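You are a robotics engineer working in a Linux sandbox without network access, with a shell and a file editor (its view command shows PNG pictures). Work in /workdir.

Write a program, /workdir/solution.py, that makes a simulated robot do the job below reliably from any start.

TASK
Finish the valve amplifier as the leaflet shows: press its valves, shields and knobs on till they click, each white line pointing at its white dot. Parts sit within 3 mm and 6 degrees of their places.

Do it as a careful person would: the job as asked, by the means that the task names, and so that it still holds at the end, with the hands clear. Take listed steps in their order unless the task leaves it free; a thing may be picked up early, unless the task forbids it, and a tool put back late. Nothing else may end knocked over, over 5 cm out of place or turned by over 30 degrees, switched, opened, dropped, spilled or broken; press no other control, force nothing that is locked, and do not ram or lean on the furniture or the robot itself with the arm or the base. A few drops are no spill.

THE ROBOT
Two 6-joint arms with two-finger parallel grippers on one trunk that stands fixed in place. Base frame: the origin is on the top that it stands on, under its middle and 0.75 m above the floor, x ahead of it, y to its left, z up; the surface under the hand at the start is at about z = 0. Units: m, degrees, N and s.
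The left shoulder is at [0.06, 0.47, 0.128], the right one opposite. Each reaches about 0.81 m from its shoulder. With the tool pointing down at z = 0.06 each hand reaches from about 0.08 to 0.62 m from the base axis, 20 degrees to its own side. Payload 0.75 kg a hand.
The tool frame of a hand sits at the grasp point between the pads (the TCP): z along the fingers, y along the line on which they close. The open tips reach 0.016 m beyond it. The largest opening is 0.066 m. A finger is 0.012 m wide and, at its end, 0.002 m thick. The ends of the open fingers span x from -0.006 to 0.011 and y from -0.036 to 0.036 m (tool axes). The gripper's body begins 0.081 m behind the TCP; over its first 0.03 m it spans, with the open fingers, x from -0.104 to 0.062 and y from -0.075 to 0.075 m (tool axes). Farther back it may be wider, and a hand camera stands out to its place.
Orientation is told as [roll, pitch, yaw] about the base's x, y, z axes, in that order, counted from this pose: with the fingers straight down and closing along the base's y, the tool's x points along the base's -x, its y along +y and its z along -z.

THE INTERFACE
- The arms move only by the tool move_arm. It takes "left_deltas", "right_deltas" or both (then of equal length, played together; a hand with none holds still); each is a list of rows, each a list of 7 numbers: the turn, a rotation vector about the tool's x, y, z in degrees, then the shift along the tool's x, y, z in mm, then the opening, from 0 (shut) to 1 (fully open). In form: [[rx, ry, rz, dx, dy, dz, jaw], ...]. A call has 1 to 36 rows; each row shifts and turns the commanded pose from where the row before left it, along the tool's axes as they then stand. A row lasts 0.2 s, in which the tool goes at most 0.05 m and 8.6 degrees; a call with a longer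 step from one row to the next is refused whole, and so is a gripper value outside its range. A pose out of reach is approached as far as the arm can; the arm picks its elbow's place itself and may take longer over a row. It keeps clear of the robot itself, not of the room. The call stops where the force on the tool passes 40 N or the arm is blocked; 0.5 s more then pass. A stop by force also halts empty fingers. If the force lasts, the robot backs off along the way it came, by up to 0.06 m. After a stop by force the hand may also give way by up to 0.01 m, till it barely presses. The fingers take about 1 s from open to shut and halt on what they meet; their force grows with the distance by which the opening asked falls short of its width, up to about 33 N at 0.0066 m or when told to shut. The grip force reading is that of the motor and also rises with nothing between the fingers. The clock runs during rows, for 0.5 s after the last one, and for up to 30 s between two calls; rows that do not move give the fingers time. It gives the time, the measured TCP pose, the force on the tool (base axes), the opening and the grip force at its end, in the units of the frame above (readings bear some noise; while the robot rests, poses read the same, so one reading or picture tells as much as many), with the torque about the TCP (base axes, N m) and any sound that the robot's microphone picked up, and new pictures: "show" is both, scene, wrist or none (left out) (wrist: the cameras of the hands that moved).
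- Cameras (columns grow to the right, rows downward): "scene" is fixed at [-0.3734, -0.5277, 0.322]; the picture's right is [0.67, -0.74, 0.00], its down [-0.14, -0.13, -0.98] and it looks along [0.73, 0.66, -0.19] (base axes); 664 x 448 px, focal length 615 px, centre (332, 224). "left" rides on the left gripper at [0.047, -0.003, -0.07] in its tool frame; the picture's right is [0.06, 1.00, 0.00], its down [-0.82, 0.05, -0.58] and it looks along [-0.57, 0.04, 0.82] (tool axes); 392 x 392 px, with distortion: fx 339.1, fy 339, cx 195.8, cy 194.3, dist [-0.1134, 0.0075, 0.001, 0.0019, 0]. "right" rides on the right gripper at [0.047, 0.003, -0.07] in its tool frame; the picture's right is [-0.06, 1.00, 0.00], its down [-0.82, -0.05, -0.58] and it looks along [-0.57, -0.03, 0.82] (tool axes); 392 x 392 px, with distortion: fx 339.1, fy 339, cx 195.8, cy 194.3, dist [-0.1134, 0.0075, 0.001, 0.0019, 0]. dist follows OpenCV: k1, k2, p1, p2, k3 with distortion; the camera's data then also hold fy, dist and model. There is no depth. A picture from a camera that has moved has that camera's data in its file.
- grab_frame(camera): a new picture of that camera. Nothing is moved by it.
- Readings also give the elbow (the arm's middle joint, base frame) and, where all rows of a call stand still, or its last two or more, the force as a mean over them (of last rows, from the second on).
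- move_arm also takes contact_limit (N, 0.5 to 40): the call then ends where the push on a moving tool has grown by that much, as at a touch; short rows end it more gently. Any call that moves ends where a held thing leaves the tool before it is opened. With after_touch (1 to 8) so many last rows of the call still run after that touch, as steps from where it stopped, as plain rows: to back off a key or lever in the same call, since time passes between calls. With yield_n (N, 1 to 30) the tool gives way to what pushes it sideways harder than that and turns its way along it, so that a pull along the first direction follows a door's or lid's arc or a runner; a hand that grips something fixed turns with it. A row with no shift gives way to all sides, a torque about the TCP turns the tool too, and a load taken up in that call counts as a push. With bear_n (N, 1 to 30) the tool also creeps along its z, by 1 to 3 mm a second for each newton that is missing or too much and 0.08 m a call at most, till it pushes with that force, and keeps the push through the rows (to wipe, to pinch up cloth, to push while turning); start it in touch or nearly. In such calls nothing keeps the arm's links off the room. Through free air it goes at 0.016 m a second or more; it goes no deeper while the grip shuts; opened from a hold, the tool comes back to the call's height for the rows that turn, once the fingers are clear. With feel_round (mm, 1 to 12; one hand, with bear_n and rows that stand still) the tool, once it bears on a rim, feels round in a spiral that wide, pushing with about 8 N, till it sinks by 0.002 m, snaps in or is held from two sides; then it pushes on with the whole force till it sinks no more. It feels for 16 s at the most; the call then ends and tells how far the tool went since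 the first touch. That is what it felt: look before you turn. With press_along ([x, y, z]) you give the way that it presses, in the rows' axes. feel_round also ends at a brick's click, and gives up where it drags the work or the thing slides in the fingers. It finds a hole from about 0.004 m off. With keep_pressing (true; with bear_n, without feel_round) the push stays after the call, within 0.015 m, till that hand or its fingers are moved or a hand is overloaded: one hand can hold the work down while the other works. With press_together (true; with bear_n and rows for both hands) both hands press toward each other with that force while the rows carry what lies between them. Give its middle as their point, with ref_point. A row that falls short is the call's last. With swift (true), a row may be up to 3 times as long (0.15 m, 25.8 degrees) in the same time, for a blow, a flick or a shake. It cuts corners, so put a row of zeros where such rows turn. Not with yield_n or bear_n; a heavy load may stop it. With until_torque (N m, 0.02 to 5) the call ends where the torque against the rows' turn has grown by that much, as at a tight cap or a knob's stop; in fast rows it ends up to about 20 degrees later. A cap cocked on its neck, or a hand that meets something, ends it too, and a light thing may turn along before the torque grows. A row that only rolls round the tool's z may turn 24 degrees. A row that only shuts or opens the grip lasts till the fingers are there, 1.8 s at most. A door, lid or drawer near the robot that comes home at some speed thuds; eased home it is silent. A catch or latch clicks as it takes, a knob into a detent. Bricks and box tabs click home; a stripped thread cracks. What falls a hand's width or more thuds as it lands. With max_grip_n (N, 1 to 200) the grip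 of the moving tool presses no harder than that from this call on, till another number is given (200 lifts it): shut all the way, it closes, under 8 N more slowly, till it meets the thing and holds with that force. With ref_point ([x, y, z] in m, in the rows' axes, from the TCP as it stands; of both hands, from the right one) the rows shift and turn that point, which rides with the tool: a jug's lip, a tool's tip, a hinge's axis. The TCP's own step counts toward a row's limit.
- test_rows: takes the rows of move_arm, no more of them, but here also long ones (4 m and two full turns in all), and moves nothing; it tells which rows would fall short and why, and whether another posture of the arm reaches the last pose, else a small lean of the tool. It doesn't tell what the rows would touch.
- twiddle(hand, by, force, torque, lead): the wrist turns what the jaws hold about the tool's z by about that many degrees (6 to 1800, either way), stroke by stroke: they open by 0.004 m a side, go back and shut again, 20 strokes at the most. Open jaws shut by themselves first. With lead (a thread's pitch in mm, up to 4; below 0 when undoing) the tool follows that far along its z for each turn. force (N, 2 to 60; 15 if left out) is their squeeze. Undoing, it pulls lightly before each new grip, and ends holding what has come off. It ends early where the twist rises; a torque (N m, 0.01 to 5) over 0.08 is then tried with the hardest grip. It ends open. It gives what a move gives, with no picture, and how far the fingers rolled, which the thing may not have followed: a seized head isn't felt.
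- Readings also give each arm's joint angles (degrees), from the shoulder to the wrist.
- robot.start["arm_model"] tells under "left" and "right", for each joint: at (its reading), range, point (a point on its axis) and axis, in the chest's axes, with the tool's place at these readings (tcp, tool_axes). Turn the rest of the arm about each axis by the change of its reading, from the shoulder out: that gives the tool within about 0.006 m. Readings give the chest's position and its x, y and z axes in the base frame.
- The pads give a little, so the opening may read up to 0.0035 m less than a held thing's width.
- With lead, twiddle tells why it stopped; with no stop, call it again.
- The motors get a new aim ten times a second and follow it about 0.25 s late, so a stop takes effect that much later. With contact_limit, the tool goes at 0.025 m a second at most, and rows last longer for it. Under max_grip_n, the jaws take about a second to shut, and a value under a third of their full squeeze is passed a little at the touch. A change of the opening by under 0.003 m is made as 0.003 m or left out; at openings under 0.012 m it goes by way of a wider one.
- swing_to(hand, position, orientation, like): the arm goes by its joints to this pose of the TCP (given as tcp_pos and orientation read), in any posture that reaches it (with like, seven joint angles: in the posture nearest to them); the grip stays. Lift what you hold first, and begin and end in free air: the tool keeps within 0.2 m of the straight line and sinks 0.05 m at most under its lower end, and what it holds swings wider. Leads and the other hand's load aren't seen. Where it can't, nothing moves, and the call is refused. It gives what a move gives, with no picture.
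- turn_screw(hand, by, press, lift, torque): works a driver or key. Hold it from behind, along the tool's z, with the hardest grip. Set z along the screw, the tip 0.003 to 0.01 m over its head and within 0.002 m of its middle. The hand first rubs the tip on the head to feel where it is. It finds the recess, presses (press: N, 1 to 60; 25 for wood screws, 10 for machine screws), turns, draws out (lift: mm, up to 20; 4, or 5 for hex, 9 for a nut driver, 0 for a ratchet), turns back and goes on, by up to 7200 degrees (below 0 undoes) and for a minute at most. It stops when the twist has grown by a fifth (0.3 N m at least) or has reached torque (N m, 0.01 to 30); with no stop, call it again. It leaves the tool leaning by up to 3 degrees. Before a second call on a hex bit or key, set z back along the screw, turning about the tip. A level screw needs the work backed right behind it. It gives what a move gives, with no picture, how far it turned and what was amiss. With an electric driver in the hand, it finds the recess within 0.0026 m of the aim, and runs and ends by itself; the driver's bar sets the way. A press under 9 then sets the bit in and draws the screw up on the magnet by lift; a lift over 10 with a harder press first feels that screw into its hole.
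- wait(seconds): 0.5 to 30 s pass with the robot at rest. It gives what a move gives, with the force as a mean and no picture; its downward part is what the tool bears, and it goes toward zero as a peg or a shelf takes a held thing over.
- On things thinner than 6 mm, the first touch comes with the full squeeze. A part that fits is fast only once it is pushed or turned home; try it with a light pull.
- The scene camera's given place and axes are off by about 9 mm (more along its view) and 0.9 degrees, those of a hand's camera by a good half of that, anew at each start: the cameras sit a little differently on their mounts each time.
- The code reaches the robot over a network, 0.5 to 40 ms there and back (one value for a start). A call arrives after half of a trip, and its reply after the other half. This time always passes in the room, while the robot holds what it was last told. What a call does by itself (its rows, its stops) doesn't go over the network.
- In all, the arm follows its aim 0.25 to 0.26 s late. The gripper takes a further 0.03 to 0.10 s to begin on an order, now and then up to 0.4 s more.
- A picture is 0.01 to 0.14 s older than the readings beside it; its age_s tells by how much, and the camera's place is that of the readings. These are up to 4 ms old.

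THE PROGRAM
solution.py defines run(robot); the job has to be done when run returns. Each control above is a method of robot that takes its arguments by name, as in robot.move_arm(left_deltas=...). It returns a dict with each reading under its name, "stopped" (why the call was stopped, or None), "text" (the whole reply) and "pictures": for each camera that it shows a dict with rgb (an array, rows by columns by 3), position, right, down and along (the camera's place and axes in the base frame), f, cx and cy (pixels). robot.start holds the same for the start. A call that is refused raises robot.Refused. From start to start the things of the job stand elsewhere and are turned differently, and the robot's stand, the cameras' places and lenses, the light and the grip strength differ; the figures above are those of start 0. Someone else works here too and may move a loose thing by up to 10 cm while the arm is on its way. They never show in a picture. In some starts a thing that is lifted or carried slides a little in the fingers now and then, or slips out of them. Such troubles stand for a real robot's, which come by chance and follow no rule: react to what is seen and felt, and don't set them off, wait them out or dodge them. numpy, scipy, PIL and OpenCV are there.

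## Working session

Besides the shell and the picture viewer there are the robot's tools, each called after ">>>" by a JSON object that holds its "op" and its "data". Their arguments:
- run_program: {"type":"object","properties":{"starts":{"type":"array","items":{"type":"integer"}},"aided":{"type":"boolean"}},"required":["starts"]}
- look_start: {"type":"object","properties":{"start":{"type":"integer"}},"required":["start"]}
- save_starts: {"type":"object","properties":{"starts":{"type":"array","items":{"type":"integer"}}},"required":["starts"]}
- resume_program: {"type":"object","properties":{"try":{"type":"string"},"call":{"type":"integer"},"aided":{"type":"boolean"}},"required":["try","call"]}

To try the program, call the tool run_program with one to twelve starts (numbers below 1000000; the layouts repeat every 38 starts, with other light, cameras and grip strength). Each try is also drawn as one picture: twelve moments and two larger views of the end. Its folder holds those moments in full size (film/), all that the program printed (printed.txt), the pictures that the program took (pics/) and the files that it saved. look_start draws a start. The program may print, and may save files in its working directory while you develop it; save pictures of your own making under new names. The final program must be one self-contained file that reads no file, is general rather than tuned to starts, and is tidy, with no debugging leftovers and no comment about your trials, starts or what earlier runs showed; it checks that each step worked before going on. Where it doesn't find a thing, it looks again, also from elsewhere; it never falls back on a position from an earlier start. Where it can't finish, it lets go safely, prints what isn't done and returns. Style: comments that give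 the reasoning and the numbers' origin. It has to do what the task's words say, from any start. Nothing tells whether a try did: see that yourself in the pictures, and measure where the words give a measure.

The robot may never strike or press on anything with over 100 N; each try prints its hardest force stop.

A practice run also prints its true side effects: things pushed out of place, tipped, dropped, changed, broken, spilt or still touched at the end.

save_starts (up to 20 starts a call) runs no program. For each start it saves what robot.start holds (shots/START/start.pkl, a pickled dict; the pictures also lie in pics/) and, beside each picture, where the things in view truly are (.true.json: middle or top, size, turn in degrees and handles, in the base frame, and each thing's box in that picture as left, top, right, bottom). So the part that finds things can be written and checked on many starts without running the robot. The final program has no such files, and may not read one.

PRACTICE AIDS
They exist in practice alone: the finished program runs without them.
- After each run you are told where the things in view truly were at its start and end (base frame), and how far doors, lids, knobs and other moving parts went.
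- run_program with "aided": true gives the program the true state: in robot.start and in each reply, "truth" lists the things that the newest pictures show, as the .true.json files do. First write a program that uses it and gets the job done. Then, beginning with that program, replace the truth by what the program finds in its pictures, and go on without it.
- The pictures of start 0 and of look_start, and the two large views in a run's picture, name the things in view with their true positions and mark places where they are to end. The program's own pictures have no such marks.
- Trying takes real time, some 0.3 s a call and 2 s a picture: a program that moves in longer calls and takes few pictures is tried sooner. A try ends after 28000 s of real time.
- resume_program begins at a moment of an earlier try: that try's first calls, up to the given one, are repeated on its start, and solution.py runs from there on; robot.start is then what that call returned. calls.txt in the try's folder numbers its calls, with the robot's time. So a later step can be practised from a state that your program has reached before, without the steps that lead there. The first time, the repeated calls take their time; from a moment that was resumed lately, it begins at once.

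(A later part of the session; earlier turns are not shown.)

```bash
cd /workdir; ls; wc -l src/*.py x_dev.py; cat mk.sh; cat ed.py
```

```text
amp1.py
ba.py
cam.py
dat.py
e1.py
e10.py
e11.py
e12.py
e13.py
e14.py
e15.py
e16.py
e17.py
e18.py
e19.py
e2.py
e3.py
e4.py
e5.py
e6.py
e7.py
e8.py
e9.py
ed.py
fits.pkl
flat0.pkl
flat1.pkl
fr.py
ih.py
inhand.pkl
kfit.py
kfit2.py
kfit3.py
kin.py
lay.py
lg.py
lib0.py
lib1.py
mk.sh
mm.py
mont.py
o0.txt
o1.txt
o2.txt
off.py
p1.py
p2.py
parts0.pkl
parts1.pkl
pics
runs
sag.py
shots
show.py
side.py
solution.py
src
src_027
st.py
start0
t1.py
t10.py
t11.py
t12.py
t13.py
t14.py
t15.py
t16.py
t17.py
t18.py
t19.py
t2.py
t20.py
t21.py
t22.py
t23.py
t24.py
t25.py
t26.py
t27.py
t28.py
t29.py
t3.py
t30.py
t31.py
t4.py
t5.py
t6.py
t7.py
t8.py
t9.py
tab.py
v
vv.pkl
x_common.py
x_dev.py
   323 src/a_base.py
   192 src/b_view.py
   205 src/c_world.py
   449 src/d_find.py
   213 src/e_plan.py
   517 src/f_job.py
   104 x_dev.py
  2003 total
cat src/*.py x_dev.py > solution.py; python3 -c "import solution"
def sub(f,a,b,n=1):
    f='/workdir/src/'+[x for x in __import__('os').listdir('/workdir/src') if x.startswith(f)][0] if len(f)==1 else f
    s=open(f).read();assert s.count(a)>=1,(f,a);assert n==0 or s.count(a)==1,('many',f,a);open(f,'w').write(s.replace(a,b))
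def cut(f,a,b,new):
    f='/workdir/src/'+[x for x in __import__('os').listdir('/workdir/src') if x.startswith(f)][0] if len(f)==1 else f
    s=open(f).read();i=s.index(a);j=s.index(b,i+1) if b else len(s);open(f,'w').write(s[:i]+new+s[j:])
```

```bash
cd /workdir; cat src/a_base.py
```

```text
from collections import namedtuple

import cv2
import numpy as np
from scipy.optimize import least_squares
from scipy.spatial.transform import Rotation

MM = 0.001
DEG = np.pi / 180
EX, EY, UP = np.eye(3)
SIDES = ("left", "right")


class Setback(Exception):
    """A step didn't work."""


class Stopped(Setback):
    """The robot broke off a move."""


class Missing(Setback):
    """Something is no longer where it was."""


# --------------------------------------------------------------------------- geometry

def unit(v):
    return v / (np.linalg.norm(v, axis=-1, keepdims=True) + 1e-12)


def turn(rotvec):
    """The rotation matrix of a rotation vector."""
    return cv2.Rodrigues(np.asarray(rotvec, float))[0]


def turns(axis, angles):
    """The rotation matrices about one axis for an array of angles."""
    cross, angles = np.cross(np.eye(3), axis), np.asarray(angles)[..., None, None]
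    return np.eye(3) + np.sin(angles) * cross + (1 - np.cos(angles)) * (cross @ cross)


def turn_of(matrix):
    """The rotation vector of a rotation matrix."""
    return Rotation.from_matrix(matrix).as_rotvec()


def angle_between(a, b):
    return np.arccos(np.clip(unit(a) @ unit(b), -1, 1))


def heading(angle):
    return np.stack([np.cos(angle), np.sin(angle), 0.0 * angle], -1)


def wrapped(angle):
    return (angle + np.pi) % (2 * np.pi) - np.pi


def axes_from(z, x):
    """Axes with the given z, and with x as near to the given one as it can be."""
    z = unit(np.asarray(z, float))
    x = x - z * (x @ z)
    if np.linalg.norm(x) < 1e-6:
        x = np.cross(z, [0.48, 0.6, 0.64])
    x = unit(x)
    return np.column_stack([x, np.cross(z, x), z])


class Pose:
    """A rigid placement, or an array of them. pose @ pose chains two, pose @ points places points."""

    def __init__(self, R=np.eye(3), p=(0, 0, 0)):
        self.R, self.p = R, np.array(p, float)

    def __matmul__(self, other):
        if isinstance(other, Pose):
            return Pose(self.R @ other.R, (self.R @ other.p[..., None])[..., 0] + self.p)
        return np.asarray(other) @ self.R.T + self.p

    def __getitem__(self, index):
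        return Pose(self.R[index], self.p[index])

    def inv(self):
        return Pose(self.R.T, -self.R.T @ self.p)

    def local(self, points):
        return (points - self.p) @ self.R

    def shifted(self, by):
        return Pose(self.R, self.p + by)

    def nudged(self, step):
        """Turned about its own origin by step[:3] and shifted by step[3:], along the outer axes."""
        return Pose(turn(step[:3]) @ self.R, self.p + step[3:])

    def toward(self, other, share):
        return self.nudged(share * np.r_[turn_of(other.R @ self.R.T), other.p - self.p])

    def gap(self, other):
        """The distance and the angle to another pose."""
        return np.linalg.norm(self.p - other.p), np.linalg.norm(turn_of(self.R.T @ other.R))


def flat_pose(x, y, yaw, z=0.0):
    return Pose(turn(UP * yaw), (x, y, z))


def yaw_of(pose):
    return np.arctan2(pose.R[1, 0], pose.R[0, 0])


# --------------------------------------------------------------------------- the arms

# Link lengths as robot.start["arm_model"] gives them.
UPPER_ARM = np.array([0.05955, 0, 0.3])
FOREARM, HAND = 0.3, 0.2
WRIST_TO_TOOL = np.array([[0, 0, 1], [0, 1, 0], [-1, 0, 0.0]])
# The tool's axes at an orientation of zero.
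TOOL_DOWN = np.diag([-1.0, 1, -1])
# The joints' ranges less a margin. Past 76 degrees the waist meets the trunk; the wrist is kept
# bent one way, clear of its singular posture.
JOINT_RANGE = np.array([[-60, 74], [-95, 67], [16, 172], [-165, 165], [14, 122], [-169, 169]]) * DEG
PARKED = np.array([0, -30, 100, 0, 105, 0]) * DEG
# How far each joint trails its command through friction, measured by coming at a pose from both sides.
JOINT_LAG = np.array([0.1, 0.55, 0.4, 0.15, 0.15, 0.1]) * DEG
# How far each joint gives under the arm's own weight, for each metre of level lever to the TCP.
JOINT_SAG = np.array([0, 1.87, 1.35, 2.15, 1.39, 0]) * DEG
JOINT_STIFFNESS = np.array([60, 265, 227, 78, 50, 10])
FULL_OPENING = 66 * MM
NO_ERRORS = np.zeros(17)


class Arm:
    """Kinematics of one arm. Joint angles are always those that the motors read; `errors` holds what
    calibration found between these and the truth: 6 joint offsets, the shoulder's shift (3) and tilt (2),
    and the turn (3) and shift (3) of the camera on its mount."""

    def __init__(self, side, start):
        self.side = side
        self.shoulder = np.add(start["chest position"], start["arm_model"][side]["point"][1])
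        self.signs = np.array([-1, 1, 1, -1, 1, -1]) if side == "left" else np.ones(6)
        self.errors = NO_ERRORS
        self.opening, self.trim = FULL_OPENING, np.zeros(6)
        self.command, self.in_step = None, False
        # Postures at which the robot has refused to go on.
        self.barred = []
        self.nominal_mount = read_tool(start, side).inv() @ read_camera(start["pictures"][side])

    def links(self, q, errors):
        """Elbow, wrist and tool pose."""
        a = (q + errors[:6]) * self.signs
        upper = turn([*errors[9:11], 0]) @ turn(UP * a[0]) @ turn(EY * a[1])
        fore = upper @ turn(EY * (a[2] - np.pi / 2))
        R = fore @ turn(EX * a[3]) @ turn(EY * a[4]) @ turn(EX * a[5]) @ WRIST_TO_TOOL
        elbow = self.shoulder + errors[6:9] + upper @ UPPER_ARM
        wrist = elbow + fore[:, 0] * FOREARM
        return elbow, wrist, Pose(R, wrist + R[:, 2] * HAND)

    def elbow(self, q):
        """The elbow's place for an array of postures."""
        a = (q + self.errors[:6]) * self.signs
        return self.shoulder + turns(UP, a[..., 0]) @ turns(EY, a[..., 1]) @ UPPER_ARM

    def tool(self, q):
        return self.links(q, self.errors)[2]

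    def tool_as_read(self, q):
        return self.links(q, NO_ERRORS)[2]

    def jacobian(self, q):
        """How the TCP shifts (first three rows) and turns with each joint."""
        moved = [self.tool_as_read(q + 1e-4 * joint) for joint in np.eye(6)]
        here = self.tool_as_read(q)
        return np.array([np.r_[pose.p - here.p, turn_of(pose.R @ here.R.T)] for pose in moved]).T / 1e-4

    def sag(self, q):
        return JOINT_SAG * self.jacobian(q)[2]

    def wind_up(self, q, push):
        """How far the command has to lie beyond the joints for the tool to exert a force and torque."""
        return push @ self.jacobian(q) / JOINT_STIFFNESS

    def mount(self, errors=None):
        """The camera's pose in the tool frame."""
        return self.nominal_mount.nudged((self.errors if errors is None else errors)[11:])

    def solve(self, pose, errors=None):
        """The joint angles for a tool pose, or for an array of them."""
        errors = self.errors if errors is None else errors
        pose = Pose(turn([*errors[9:11], 0]), self.shoulder + errors[6:9]).inv() @ pose
        x, y, z = np.moveaxis(pose.p - HAND * pose.R[..., 2], -1, 0)
        out, upper = np.hypot(x, y), np.linalg.norm(UPPER_ARM)
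        span, crank = np.hypot(out, z), np.arctan2(UPPER_ARM[0], UPPER_ARM[2])
        rise = np.arccos(np.clip((upper ** 2 + span ** 2 - FOREARM ** 2) / (2 * upper * span), -1, 1))
        bend = np.arccos(np.clip((span ** 2 - upper ** 2 - FOREARM ** 2) / (2 * upper * FOREARM), -1, 1))
        waist, lean, elbow = np.arctan2(y, x), np.arctan2(out, z) - rise - crank, bend + crank
        W = turns(-EY, lean + elbow - np.pi / 2) @ turns(-UP, waist) @ pose.R @ WRIST_TO_TOOL.T
        a = [waist, lean, elbow, np.arctan2(W[..., 1, 0], -W[..., 2, 0]), np.arccos(np.clip(W[..., 0, 0], -1, 1)),
             np.arctan2(W[..., 0, 1], W[..., 0, 2])]
        return wrapped(np.stack(a, -1) * self.signs - errors[:6])

    def reach(self, pose, spare=0.0):
        """The joint angles for a true tool pose, or None if they are not within range by `spare`."""
        q = self.solve(pose)
        return q if range_left(q) > spare else None


def range_left(q):
    return np.minimum(q - JOINT_RANGE[:, 0], JOINT_RANGE[:, 1] - q).min(-1)


def read_tool(reply, side):
    turned = Rotation.from_euler("xyz", reply[side + "_orientation"], degrees=True).as_matrix()
    return Pose(turned @ TOOL_DOWN, reply[side + "_tcp_pos"])


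def read_camera(picture):
    return Pose(axes_from(picture["along"], np.asarray(picture["right"])), picture["position"])


class Driver:
    """Sends moves to the robot and keeps its latest readings. Rows count from the commanded pose, which
    the robot doesn't report, so that is tracked here. `clicks` is the number of parts that have been heard
    to snap home, less those that have popped out again."""

    def __init__(self, robot):
        self.robot, self.reply, self.clicks = robot, robot.start, 0
        self.arms = {side: Arm(side, robot.start) for side in SIDES}
        for arm in self.arms.values():
            self.take_command(arm)

    def receive(self, reply):
        self.reply, heard = reply, str(reply.get("heard", ""))
        self.clicks += heard.count("snap") - heard.count("pop")

    def joints(self, arm):
        """The TCP reading is finer than the joint readings, so it is used wherever both agree."""
        coarse = np.delete(self.reply[arm.side + "_joint angles"], 2) * DEG
        change = wrapped(arm.solve(read_tool(self.reply, arm.side), NO_ERRORS) - coarse)
        return coarse + change if np.abs(change).max() < 1 * DEG else coarse

    def tool(self, arm):
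        return arm.tool(self.joints(arm))

    def width(self, arm):
        return self.reply[arm.side + "_width"]

    def take_command(self, arm):
        """A swing to where the arm already is gives it a known command, under which it presses on nothing."""
        q = self.joints(arm)
        arm.command = arm.tool_as_read(q + arm.sag(q))
        orientation = Rotation.from_matrix(arm.command.R @ TOOL_DOWN).as_euler("xyz", degrees=True)
        try:
            self.receive(self.robot.swing_to(hand=arm.side, position=arm.command.p.tolist(), orientation=orientation.tolist(),
                                             like=list(self.reply[arm.side + "_joint angles"])))
            arm.in_step = True
        except self.robot.Refused:
            # After a stop, the robot's own command is near the pose that it reads.
            arm.command, arm.in_step = read_tool(self.reply, arm.side), False

    def send(self, arm, rows, **options):
        """Plays rows of (turn, shift)."""
        for first in range(0, len(rows), 36):
            batch = np.array(rows[first:first + 36])
            deltas = np.c_[batch, np.full(len(batch), arm.opening / FULL_OPENING)].tolist()
            self.receive(self.robot.move_arm(**{arm.side + "_deltas": deltas}, **options))
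            for row in batch:
                arm.command = arm.command @ Pose(turn(row[:3] * DEG), row[3:] * MM)
            reason = self.reply["stopped"]
            if not reason and "out of reach" in self.reply["text"]:
                reason = "a pose is out of reach"
                arm.barred.append(self.joints(arm))
            if reason:
                self.take_command(arm)
                raise Stopped(reason)

    def play(self, arm, aims):
        """Commands a list of joint angles as they are, one row each where that is not too long."""
        rows = []
        poses = [arm.command] + [arm.tool_as_read(aim) for aim in aims]
        for a, b in zip(poses, poses[1:]):
            distance, angle = a.gap(b)
            count = int(max(distance / (48 * MM), angle / (8.4 * DEG))) + 1
            for k in range(count):
                step = a.toward(b, k / count).inv() @ a.toward(b, (k + 1) / count)
                rows.append(np.r_[turn_of(step.R) / DEG, step.p / MM])
        self.send(arm, rows)

    def follow(self, arm, path):
        """Moves through a list of joint angles. Each joint is led by its friction lag while it moves;
        the lead is taken back at the end, or the joint would creep on while the robot rests."""
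        q = self.joints(arm)
        aims, lead = [], np.zeros(6)
        for goal in path:
            way = goal - q
            lead = np.clip(lead + 3 * way, -JOINT_LAG, JOINT_LAG)
            distance = np.linalg.norm(arm.tool(goal).p - arm.tool(q).p)
            count = int(max(distance / (40 * MM), np.abs(way).max() / (8 * DEG))) + 1
            aims += [q + way * k / count + lead for k in range(1, count + 1)]
            q = goal
            # What settling has taught holds only nearby.
            arm.trim = arm.trim * np.exp(-distance / 0.15)
        self.play(arm, [aim + arm.sag(aim) + arm.trim for aim in aims + [aims[-1]] * 2 + [q]])

    def settle(self, arm, pose, within=0.6 * MM, tries=5):
        """Corrects the small rest by which the soft joints miss a pose."""
        q = arm.solve(pose)
        for _ in range(tries):
            distance, angle = self.tool(arm).gap(pose)
            if distance + 0.05 * angle < within:
                break
            self.follow(arm, [q])
            arm.trim = np.clip(arm.trim + 0.3 * (q - self.joints(arm)), -0.4 * DEG, 0.4 * DEG)

    def set_opening(self, arm, opening):
        arm.opening = float(np.clip(opening, 0, FULL_OPENING))
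        self.send(arm, np.zeros((2, 6)))

    def look(self, arm):
        """A still row lets the arm come to rest and gives a picture together with its readings."""
        self.send(arm, np.zeros((1, 6)), show="wrist")
        return View(arm, self.joints(arm), self.reply["pictures"][arm.side], self.width(arm))
```

```bash
cd /workdir; cat src/b_view.py src/c_world.py
```

```text
# --------------------------------------------------------------------------- pictures

class View:
    """A hand camera's picture with the pose that it was taken from."""

    def __init__(self, arm, q, picture, width):
        self.arm, self.q, self.width = arm, q, width
        self.rgb = np.asarray(picture["rgb"], np.uint8)
        self.size = np.array(self.rgb.shape[1::-1])
        self.focal = np.array([picture["f"], picture.get("fy", picture["f"])])
        self.centre = np.array([picture["cx"], picture["cy"]])
        self.dist = np.asarray(picture.get("dist", np.zeros(5)), float)
        self.place()

    def place(self):
        self.tool = self.arm.tool(self.q)
        self.camera = self.tool @ self.arm.mount()

    def project(self, points, camera=None):
        """Pixels of points; those behind the camera or far outside its field get (-99, -99)."""
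        P = (camera or self.camera).local(points)
        depth = np.maximum(P[..., 2], 1e-4)
        x, y = P[..., 0] / depth, P[..., 1] / depth
        k1, k2, p1, p2, k3 = self.dist
        r2 = x * x + y * y
        radial = 1 + r2 * (k1 + r2 * (k2 + r2 * k3))
        uv = np.stack([x * radial + 2 * p1 * x * y + p2 * (r2 + 2 * x * x),
                       y * radial + 2 * p2 * x * y + p1 * (r2 + 2 * y * y)], -1)
        return np.where((r2 < 1.5)[..., None], uv * self.focal + self.centre, -99.0)

    def inside(self, uv, border=2):
        return np.all((uv >= border) & (uv <= self.size - 1 - border), axis=-1)

    def pixel_size(self, point):
        return max(self.camera.local(point)[2], 0.03) / self.focal[0]


def sample(image, uv):
    """Bilinear values of an image at pixels of any array shape; zero outside it."""
    flat = uv.reshape(-1, 2).astype(np.float32)
    grid = np.zeros((len(flat) // 1024 + 1, 1024, 2), np.float32)
    grid.reshape(-1, 2)[:len(flat)] = flat
    values = cv2.remap(image, grid, None, cv2.INTER_LINEAR)
    return values.reshape(-1, *image.shape[2:])[:len(flat)].reshape(uv.shape[:-1] + image.shape[2:])


def square(count, step):
    """A centred square grid of points in the plane z = 0."""
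    line = (np.arange(count) - (count - 1) / 2) * step
    return np.stack([*np.meshgrid(line, line), np.zeros((count, count))], -1)


def vertex(before, at, after):
    """Where the parabola through three equally spaced values peaks, from the middle one."""
    return np.clip((before - after) / np.minimum(2 * (before - 2 * at + after), -1e-9), -1, 1)


def aimed(arm, eye, target, roll):
    """The tool pose that puts the camera at `eye`, facing `target`, its picture's right toward `roll`."""
    along = unit(target - eye)
    down = unit(np.cross(along, heading(roll)))
    return Pose(np.stack([np.cross(down, along), down, along], -1), eye) @ arm.mount().inv()


# --------------------------------------------------------------------------- the amplifier

# The amplifier's frame lies on the table under its middle: x along the sockets, from GAIN to VOLUME,
# y toward the transformers. Its measures were triangulated from hand camera pictures.
DECK, SOCKET_TOP = 50.7 * MM, 64.5 * MM
SOCKETS = np.array([[-75, -2], [-25, -2], [26, -2], [75, -2]]) * MM
SHAFTS = np.array([[-62, -60], [0, -60], [62, -60]]) * MM
SOCKET_DOT, SHAFT_DOT = heading(-90 * DEG), heading(-135 * DEG)
PATCH_STEP = 0.4 * MM


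def drawn(half, shape):
    """A smooth-edged template of a shape(x, y), given in mm."""
    count = int(2 * half * MM / PATCH_STEP)
    x, y, _ = np.moveaxis(square(4 * count, PATCH_STEP / 4) / MM, -1, 0)
    return cv2.resize(shape(x, y).astype(np.float32), (count, count), interpolation=cv2.INTER_AREA)


def socket_face(x, y):
    face = (np.hypot(x, y) < 15.5) & (np.hypot(x, y) > 4.2) & ~((np.abs(x) < 1.3) & (np.abs(y + 2.8) < 2.8))
    for pin in (np.arange(8) + 0.5) * 45 * DEG:
        face &= np.hypot(x - 8.7 * np.sin(pin), y - 8.7 * np.cos(pin)) > 1.4
    return face


def deck_marks():
    """(place, template) of the 4 socket faces, the 7 white dots and the 30 dial ticks."""
    dot = drawn(4.8, lambda x, y: np.hypot(x, y) < 3)
    marks = [(np.r_[xy, SOCKET_TOP], drawn(11.2, socket_face)) for xy in SOCKETS]
    marks += [(np.r_[xy, DECK] + 24 * MM * SOCKET_DOT, dot) for xy in SOCKETS]
    marks += [(np.r_[xy, DECK] + 18 * MM * SHAFT_DOT, dot) for xy in SHAFTS]
    for angle in np.arange(-45, 199, 27) * DEG:
        c, s, _ = heading(angle)
        tick = drawn(3.6, lambda x, y: (np.abs(x * c + y * s) < 2) & (np.abs(y * c - x * s) < 0.5))
        marks += [(np.r_[xy, DECK] + 16.26 * MM * heading(angle), tick) for xy in SHAFTS]
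    return marks


MARKS = deck_marks()


def match_marks(view, amp, marks, reach):
    """Looks for deck marks within `reach` of where they should be. Gives their places and pixels.
    Correlation is normalised, so that glare on the deck does no harm."""
    red = np.float32(view.rgb[..., 0])
    places, pixels = [], []
    for place, template in marks:
        if not view.inside(view.project(amp @ place), 5):
            continue
        grid = square(len(template) + 2 * int(reach / PATCH_STEP), PATCH_STEP)
        patch = sample(red, view.project(amp @ (place + grid)).clip(0, view.size - 1))
        blur = 0.9 * view.pixel_size(amp @ place) / PATCH_STEP
        template = cv2.GaussianBlur(template, (0, 0), blur, borderType=cv2.BORDER_REPLICATE)
        score = cv2.matchTemplate(patch, template, cv2.TM_CCOEFF_NORMED)
        row, column = np.unravel_index(score.argmax(), score.shape)
        if score.max() > 0.7 and 0 < min(row, column) and max(row, column) < len(score) - 1:
            peak = np.array([column + vertex(*score[row, column - 1:column + 2]),
                             row + vertex(*score[row - 1:row + 2, column])])
            places.append(place)
            pixels.append(view.project(amp @ (place + np.r_[(peak - (len(score) - 1) / 2) * PATCH_STEP, 0])))
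    return np.reshape(places, (-1, 3)), np.reshape(pixels, (-1, 2))


def track_amp(view, amp, doubt):
    """Refines the amplifier's pose in one view, from coarse marks to fine ones. `doubt` is how far the
    given pose may be off. Gives the pose, and the marks that agree with it."""
    step = np.zeros(6)
    spread = np.repeat([doubt / 0.25, doubt], 3)
    stages = [(22 * MM, MARKS[:4], 6), (8 * MM, MARKS[:11], 2), (3 * MM, MARKS, 0.7), (1.6 * MM, MARKS, 0.4)]
    for reach, marks, noise in stages:
        if reach > 3 * doubt and reach > 3 * MM:
            continue
        places, pixels = match_marks(view, amp.nudged(step), marks, reach)
        if len(places):
            step = least_squares(lambda s: np.r_[(view.project(amp.nudged(s) @ places) - pixels).ravel() / noise,
                                                 s / spread], step, loss="cauchy", x_scale=0.01).x
    amp = amp.nudged(step)
    good = np.linalg.norm(view.project(amp @ places) - pixels, axis=1) < 1.2
    return amp, places[good], pixels[good]


def search_amp(view):
    """Finds the amplifier anywhere in a view, by its row of four pale sockets on blue."""
    step, middle = 2 * MM, np.array([0.3, 0.05, SOCKET_TOP])
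    uv = view.project(middle + square(320, step))
    pale = np.log(sample(view.rgb, uv)[..., 0] + 20.0)
    guesses = []
    grid = square(100, step)
    for yaw in np.arange(0, 360, 4) * DEG:
        x, y, _ = np.moveaxis(grid @ turn(UP * yaw), -1, 0)
        discs = np.min([np.hypot(x - sx, y - sy) for sx, sy in SOCKETS], axis=0) < 15.5 * MM
        around = (np.abs(x) < 98 * MM) & (np.abs(y) < 24 * MM) & ~discs
        score = cv2.filter2D(pale, -1, (discs / discs.sum() - around / around.sum()).astype(np.float32))
        row, column = np.unravel_index(score.argmax(), score.shape)
        guesses.append((score.max(), *(middle[:2] + (np.array([column, row]) - 159.5) * step), yaw))
    found = [track_amp(view, flat_pose(*guess[1:]), 10 * MM) for guess in sorted(guesses, reverse=True)[:6]]
    amp, places, _ = max(found, key=lambda result: len(result[1]))
    return amp if len(places) >= 14 else None


def calibrate(arms, amp, sightings):
    """Fits the arms' errors and the amplifier's place to sightings (view, amplifier's pose as the camera
    saw it). Gives the amplifier's pose and each sighting's miss."""
    # Expected sizes of the errors, from the robot's description.
    spread = np.repeat([2 * DEG, 4 * MM, 1.5 * MM, 0.3 * DEG, 0.5 * DEG, 5 * MM], [6, 2, 1, 2, 3, 3])

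    def misses(x):
        errors, wanted, out = dict(zip(arms, x[3:].reshape(len(arms), -1))), flat_pose(*x[:3]), []
        for view, seen in sightings:
            mine = errors[view.arm]
            got = view.arm.links(view.q, mine)[2] @ view.arm.mount(mine) @ seen
            # A turn counts as the shift that it makes at 0.2 m, about the distance of view.
            out.append(np.r_[turn_of(got.R @ wanted.R.T) * 0.2, got @ (UP * DECK) - wanted @ (UP * DECK)])
        return np.array(out)

    def cost(x):
        miss = misses(x).ravel() / (0.3 * MM)
        return np.r_[miss / (1 + (miss / 2) ** 2) ** 0.25, (x[3:].reshape(len(arms), -1) / spread).ravel()]

    first = np.r_[amp.p[:2], yaw_of(amp), np.ravel([arm.errors for arm in arms])]
    x = least_squares(cost, first, x_scale=0.01, ftol=1e-3).x
    for arm, errors in zip(arms, x[3:].reshape(len(arms), -1)):
        arm.errors = errors
    for view, _ in sightings:
        view.place()
    return flat_pose(*x[:3]), np.linalg.norm(misses(x), axis=1)


# --------------------------------------------------------------------------- the things on the table

def outside_by(*excess):
    """The signed distance to a box, from how far a point exceeds it along each axis."""
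    return np.sqrt(sum(np.maximum(over, 0) ** 2 for over in excess)) + np.minimum(np.max(excess, 0), 0)


class Box:
    """A box between two corners, given in mm in some frame."""

    def __init__(self, frame, low, high):
        self.pose, self.half = frame @ Pose(p=np.add(low, high) / 2 * MM), np.subtract(high, low) / 2 * MM

    def distance(self, points):
        return outside_by(*np.moveaxis(np.abs(self.pose.local(points)) - self.half, -1, 0))

    def depth(self, origin, rays):
        """How far along each ray the box is met; infinite where it is missed."""
        ends = [(side * self.half - self.pose.local(origin)) / (rays @ self.pose.R + 1e-12) for side in (-1, 1)]
        near, far = np.minimum(*ends).max(-1), np.maximum(*ends).min(-1)
        return np.where((near < far) & (near > 0), near, np.inf)


class Stack:
    """Cylinders (from height, to height, radius), given in mm, round the z axis of some frame."""

    def __init__(self, frame, cylinders):
        self.pose, self.cylinders = frame, np.array(cylinders) * MM

    def distance(self, points):
        x, y, z = np.moveaxis(self.pose.local(points), -1, 0)
        out = np.sqrt(x * x + y * y)
        return np.min([outside_by(out - r, np.maximum(low - z, z - high)) for low, high, r in self.cylinders], axis=0)


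class Scene:
    """What is known to stand on the table. Until the survey has shown better, everything low and
    everything far ahead counts as taken."""

    def __init__(self, arms):
        # The trunk and the arms' feet, as large as test_rows shows them to be.
        self.robot = [Stack(Pose(), [(0, 600, 80)])]
        self.robot += [Stack(flat_pose(*arm.shoulder[:2], 0), [(0, 85, 122), (0, 160, 70)]) for arm in arms]
        self.clutter = [Box(Pose(), (-900, -900, 0), (900, 900, 125)), Box(Pose(), (460, -900, 0), (900, 900, 300))]
        self.amp = self.valve_board = self.knob_board = self.leaflet = None
        self.parts = []

    def boxes(self):
        """The amplifier's case and transformers, and the two boards."""
        boxes = []
        if self.amp:
            boxes += [Box(self.amp, (-100, -90, 0), (100, 90, 50))]
            boxes += [Box(self.amp, (x - 5.5, -92, 0), (x + 5.5, 92, 52)) for x in (-105.5, 105.5)]
            boxes += [Box(self.amp, (x - 33, 42, 0), (x + 33, 83, 102)) for x in (-52, 52)]
        if self.valve_board:
            boxes += [Box(self.valve_board, (-62.5, -72.5, 0), (62.5, 72.5, 8)),
                      Box(self.valve_board, (-56, -65.5, 0), (56, 65.5, 23))]
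        if self.knob_board:
            boxes += [Box(self.knob_board, (-65, -80, 0), (65, 80, 8))]
        if self.leaflet:
            boxes += [Box(self.leaflet @ Pose(turn(EX * -30 * DEG), (0, -98 * MM, 0)), (-210, 0, 0), (210, 150, 306))]
        return boxes

    def missing(self):
        return [kind for kind in (*VALVES, SHIELD, KNOB) if sum(part.kind is kind for part in self.parts) < kind.wanted]

    def loose(self, kind):
        return [part for part in self.parts if part.kind is kind and not part.fitted]

    def on_amp(self, part):
        return np.all(np.abs(self.amp.local(part.pose.p)[:2]) < [111 * MM, 92 * MM])

    def fence(self):
        """Beyond the surveyed part of the table, other things count as standing everywhere."""
        self.clutter = [Box(Pose(), (640, -900, 0), (900, 900, 900))]
        for sign in (1, -1):
            edge = max([sign * self.amp.p[1] + 0.46] + [sign * part.pose.p[1] + 0.07 for part in self.parts]) / MM
            near, far = sorted([sign * edge, sign * 1000])
            self.clutter += [Box(Pose(), (-900, near, 0), (900, far, 80)), Box(Pose(), (430, near, 0), (900, far, 300))]

    def solids(self, without=None):
        return self.robot + self.clutter + self.boxes() + [part.solid() for part in self.parts if part is not without]


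def room(solids, points, ample=60 * MM):
    """The distance of each point from the table and from the nearest solid, true up to what is ample."""
    middle = points.reshape(-1, 3).mean(0)
    reach = np.linalg.norm(points - middle, axis=-1).max() + ample
    least = points[..., 2]
    for solid in solids:
        if solid.distance(middle) < reach:
            least = np.minimum(least, solid.distance(points))
    return least


# --------------------------------------------------------------------------- keeping clear

# A finger's cross-section as the other hand's camera shows it, in mm and tool axes: z, least and
# greatest x, and how far its inner and outer faces lie outside half the opening.
FINGER = np.array([(-70, -21, 19, 6.5, 28), (-48, -28, 28, 5, 28), (-38, -25, 21, 4.5, 26.5),
                   (-20, -18, 16, 3, 18.5), (0, -9, 12, 1, 9), (16, -3, 8, 0, 2.5)]) * MM
# Balls (x, y, z, radius) round the rail, the two cameras and the wrist.
HAND_BALLS = np.array([(x, y, -87, 20) for x in (-10, 12) for y in range(-60, 61, 20)]
                      + [(47, 0, -80, 16), (-48, 0, -116, 30), (-74, 0, -118, 32), (-98, 0, -112, 32),
                         (-8, 0, -128, 42), (-8, 0, -164, 46), (-8, 0, -200, 46)]) * MM
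LINK_RADIUS = 42 * MM
TRANSIT_ROOM = 15 * MM


def finger_skin():
    """Points on the finger that lies toward +y, at no opening; denser toward the tip."""
    points = []
    for z in np.array([16, 13, 9, 4, -2, -9, -17, -26, -37, -48, -60]) * MM:
        least, most, inner, outer = (np.interp(z, FINGER[:, 0], column) for column in FINGER[:, 1:].T)
        points += [(x, y, z) for x in np.linspace(least, most, 3 + int((most - least) / (11 * MM)))
                   for y in (inner, outer)]
        points += [(x, (inner + outer) / 2, z) for x in (least, most) if z < 0]
    return np.array(points)


FINGER_SKIN = finger_skin()


def fingers(opening):
    one = FINGER_SKIN + EY * opening / 2
    return np.vstack([one, one * [1, -1, 1]])


def hand_balls(opening, load=np.zeros((0, 4))):
    """The whole hand with its load as balls in the tool frame; the fingers' have no radius."""
    return np.vstack([np.c_[fingers(opening), np.zeros(2 * len(FINGER_SKIN))], HAND_BALLS, load])


def along(a, b, count):
    return a + np.linspace(0, 1, count)[:, None] * (b - a)


def own_room(arm, q, tools):
    """The room between the hand's body and the upper arm, for arrays of postures and their tool poses."""
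    points = HAND_BALLS[:, :3] @ np.swapaxes(tools.R, -1, -2) + (tools.p - arm.shoulder)[..., None, :]
    link = (arm.elbow(q) - arm.shoulder)[..., None, :]
    share = np.clip(np.sum(points * link, -1, keepdims=True) / (UPPER_ARM @ UPPER_ARM), 0, 1)
    return (np.linalg.norm(points - share * link, axis=-1) - HAND_BALLS[:, 3]).min(-1) - LINK_RADIUS - 8 * MM


def arm_room(solids, arm, q, balls):
    """The least room that the hand and forearm have in a posture, also from the arm's own links."""
    elbow, wrist, tool = arm.links(q, arm.errors)
    forearm, front = along(elbow, wrist, 7), HAND_BALLS[:-3]
    own = np.linalg.norm((tool @ front[:, :3])[:, None] - forearm[:-1], axis=-1).min(1) - front[:, 3] - 0.6 * LINK_RADIUS
    points, radii = np.vstack([tool @ balls[:, :3], forearm]), np.r_[balls[:, 3], [LINK_RADIUS] * 7]
    return min((room(solids, points) - radii).min(), own.min(), own_room(arm, q, tool))


def arm_solids(arm, q):
    """An arm as the other one has to avoid it."""
    elbow, wrist, tool = arm.links(q, arm.errors)
    links = [Stack(Pose(axes_from(b - a, EX), a), [(-45, 345, 45)]) for a, b in ((arm.shoulder, elbow), (elbow, wrist))]
    return links + [Box(tool, (-45, -62, -80), (65, 62, 18)), Box(tool, (-130, -80, -245), (65, 80, -65))]


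def find_route(solids, arm, start, goal, balls, rng):
    """Postures that lead from one to another in free air: straight if that is clear, else by way of
    raised ones. None if there is no such way."""
    ends = [arm_room(solids, arm, q, balls) for q in (start, goal)]
    tips = [arm.tool(q).p for q in (start, goal)]

    def clear(a, b):
        for q in along(a, b, 2 + int(np.abs(b - a).max() / (3 * DEG)))[1:]:
            # Near an end that is itself close to something, the room needed grows with the distance gone.
            gone = np.linalg.norm(arm.tool(q).p - tips, axis=1)
            if arm_room(solids, arm, q, balls) < min(TRANSIT_ROOM, *(ends + 0.1 * gone - 2 * MM)):
                return False
        return True

    def raised(q, spread):
        pose = arm.tool(q).nudged(np.r_[rng.normal(0, 8 * spread, 3), rng.normal([0, 0, 2 * spread], spread)])
        return arm.solve(pose)

    if clear(start, goal):
        return [goal]
    for attempt in range(300):
        spread = 15 * MM + 0.15 * MM * attempt
        vias = [raised(q, spread) for q in ([(start + goal) / 2], [start, goal], [start], [goal])[attempt % 4]]
        if all(arm.reach(arm.tool(q)) is not None for q in vias):
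            if all(clear(a, b) for a, b in zip([start] + vias, vias + [goal])):
                return vias + [goal]
    return None


def viewpoints(solids, arm, start, target, distances, slants, merit, rng):
    """Yields postures that show a target from the given range of distances and of angles off the
    vertical, best first by merit(directions to the eye, postures) less the joints' travel."""
    slant = rng.uniform(*slants, (2500, 1)) * DEG
    directions = np.sin(slant) * heading(rng.uniform(0, 7, len(slant))) + np.cos(slant) * UP
    eyes = target + directions * rng.uniform(*distances, slant.shape)
    postures = arm.solve(aimed(arm, eyes, target, rng.uniform(0, 7, len(slant))))
    usable = (range_left(postures) > 3 * DEG) & (np.abs(postures[:, 3]) < 115 * DEG)
    postures, directions = postures[usable], directions[usable]
    balls = hand_balls(FULL_OPENING)
    for q in postures[np.argsort(0.06 * np.abs(postures - start).max(1) - merit(directions, postures))]:
        if arm_room(solids, arm, q, balls) > TRANSIT_ROOM:
            yield q
```

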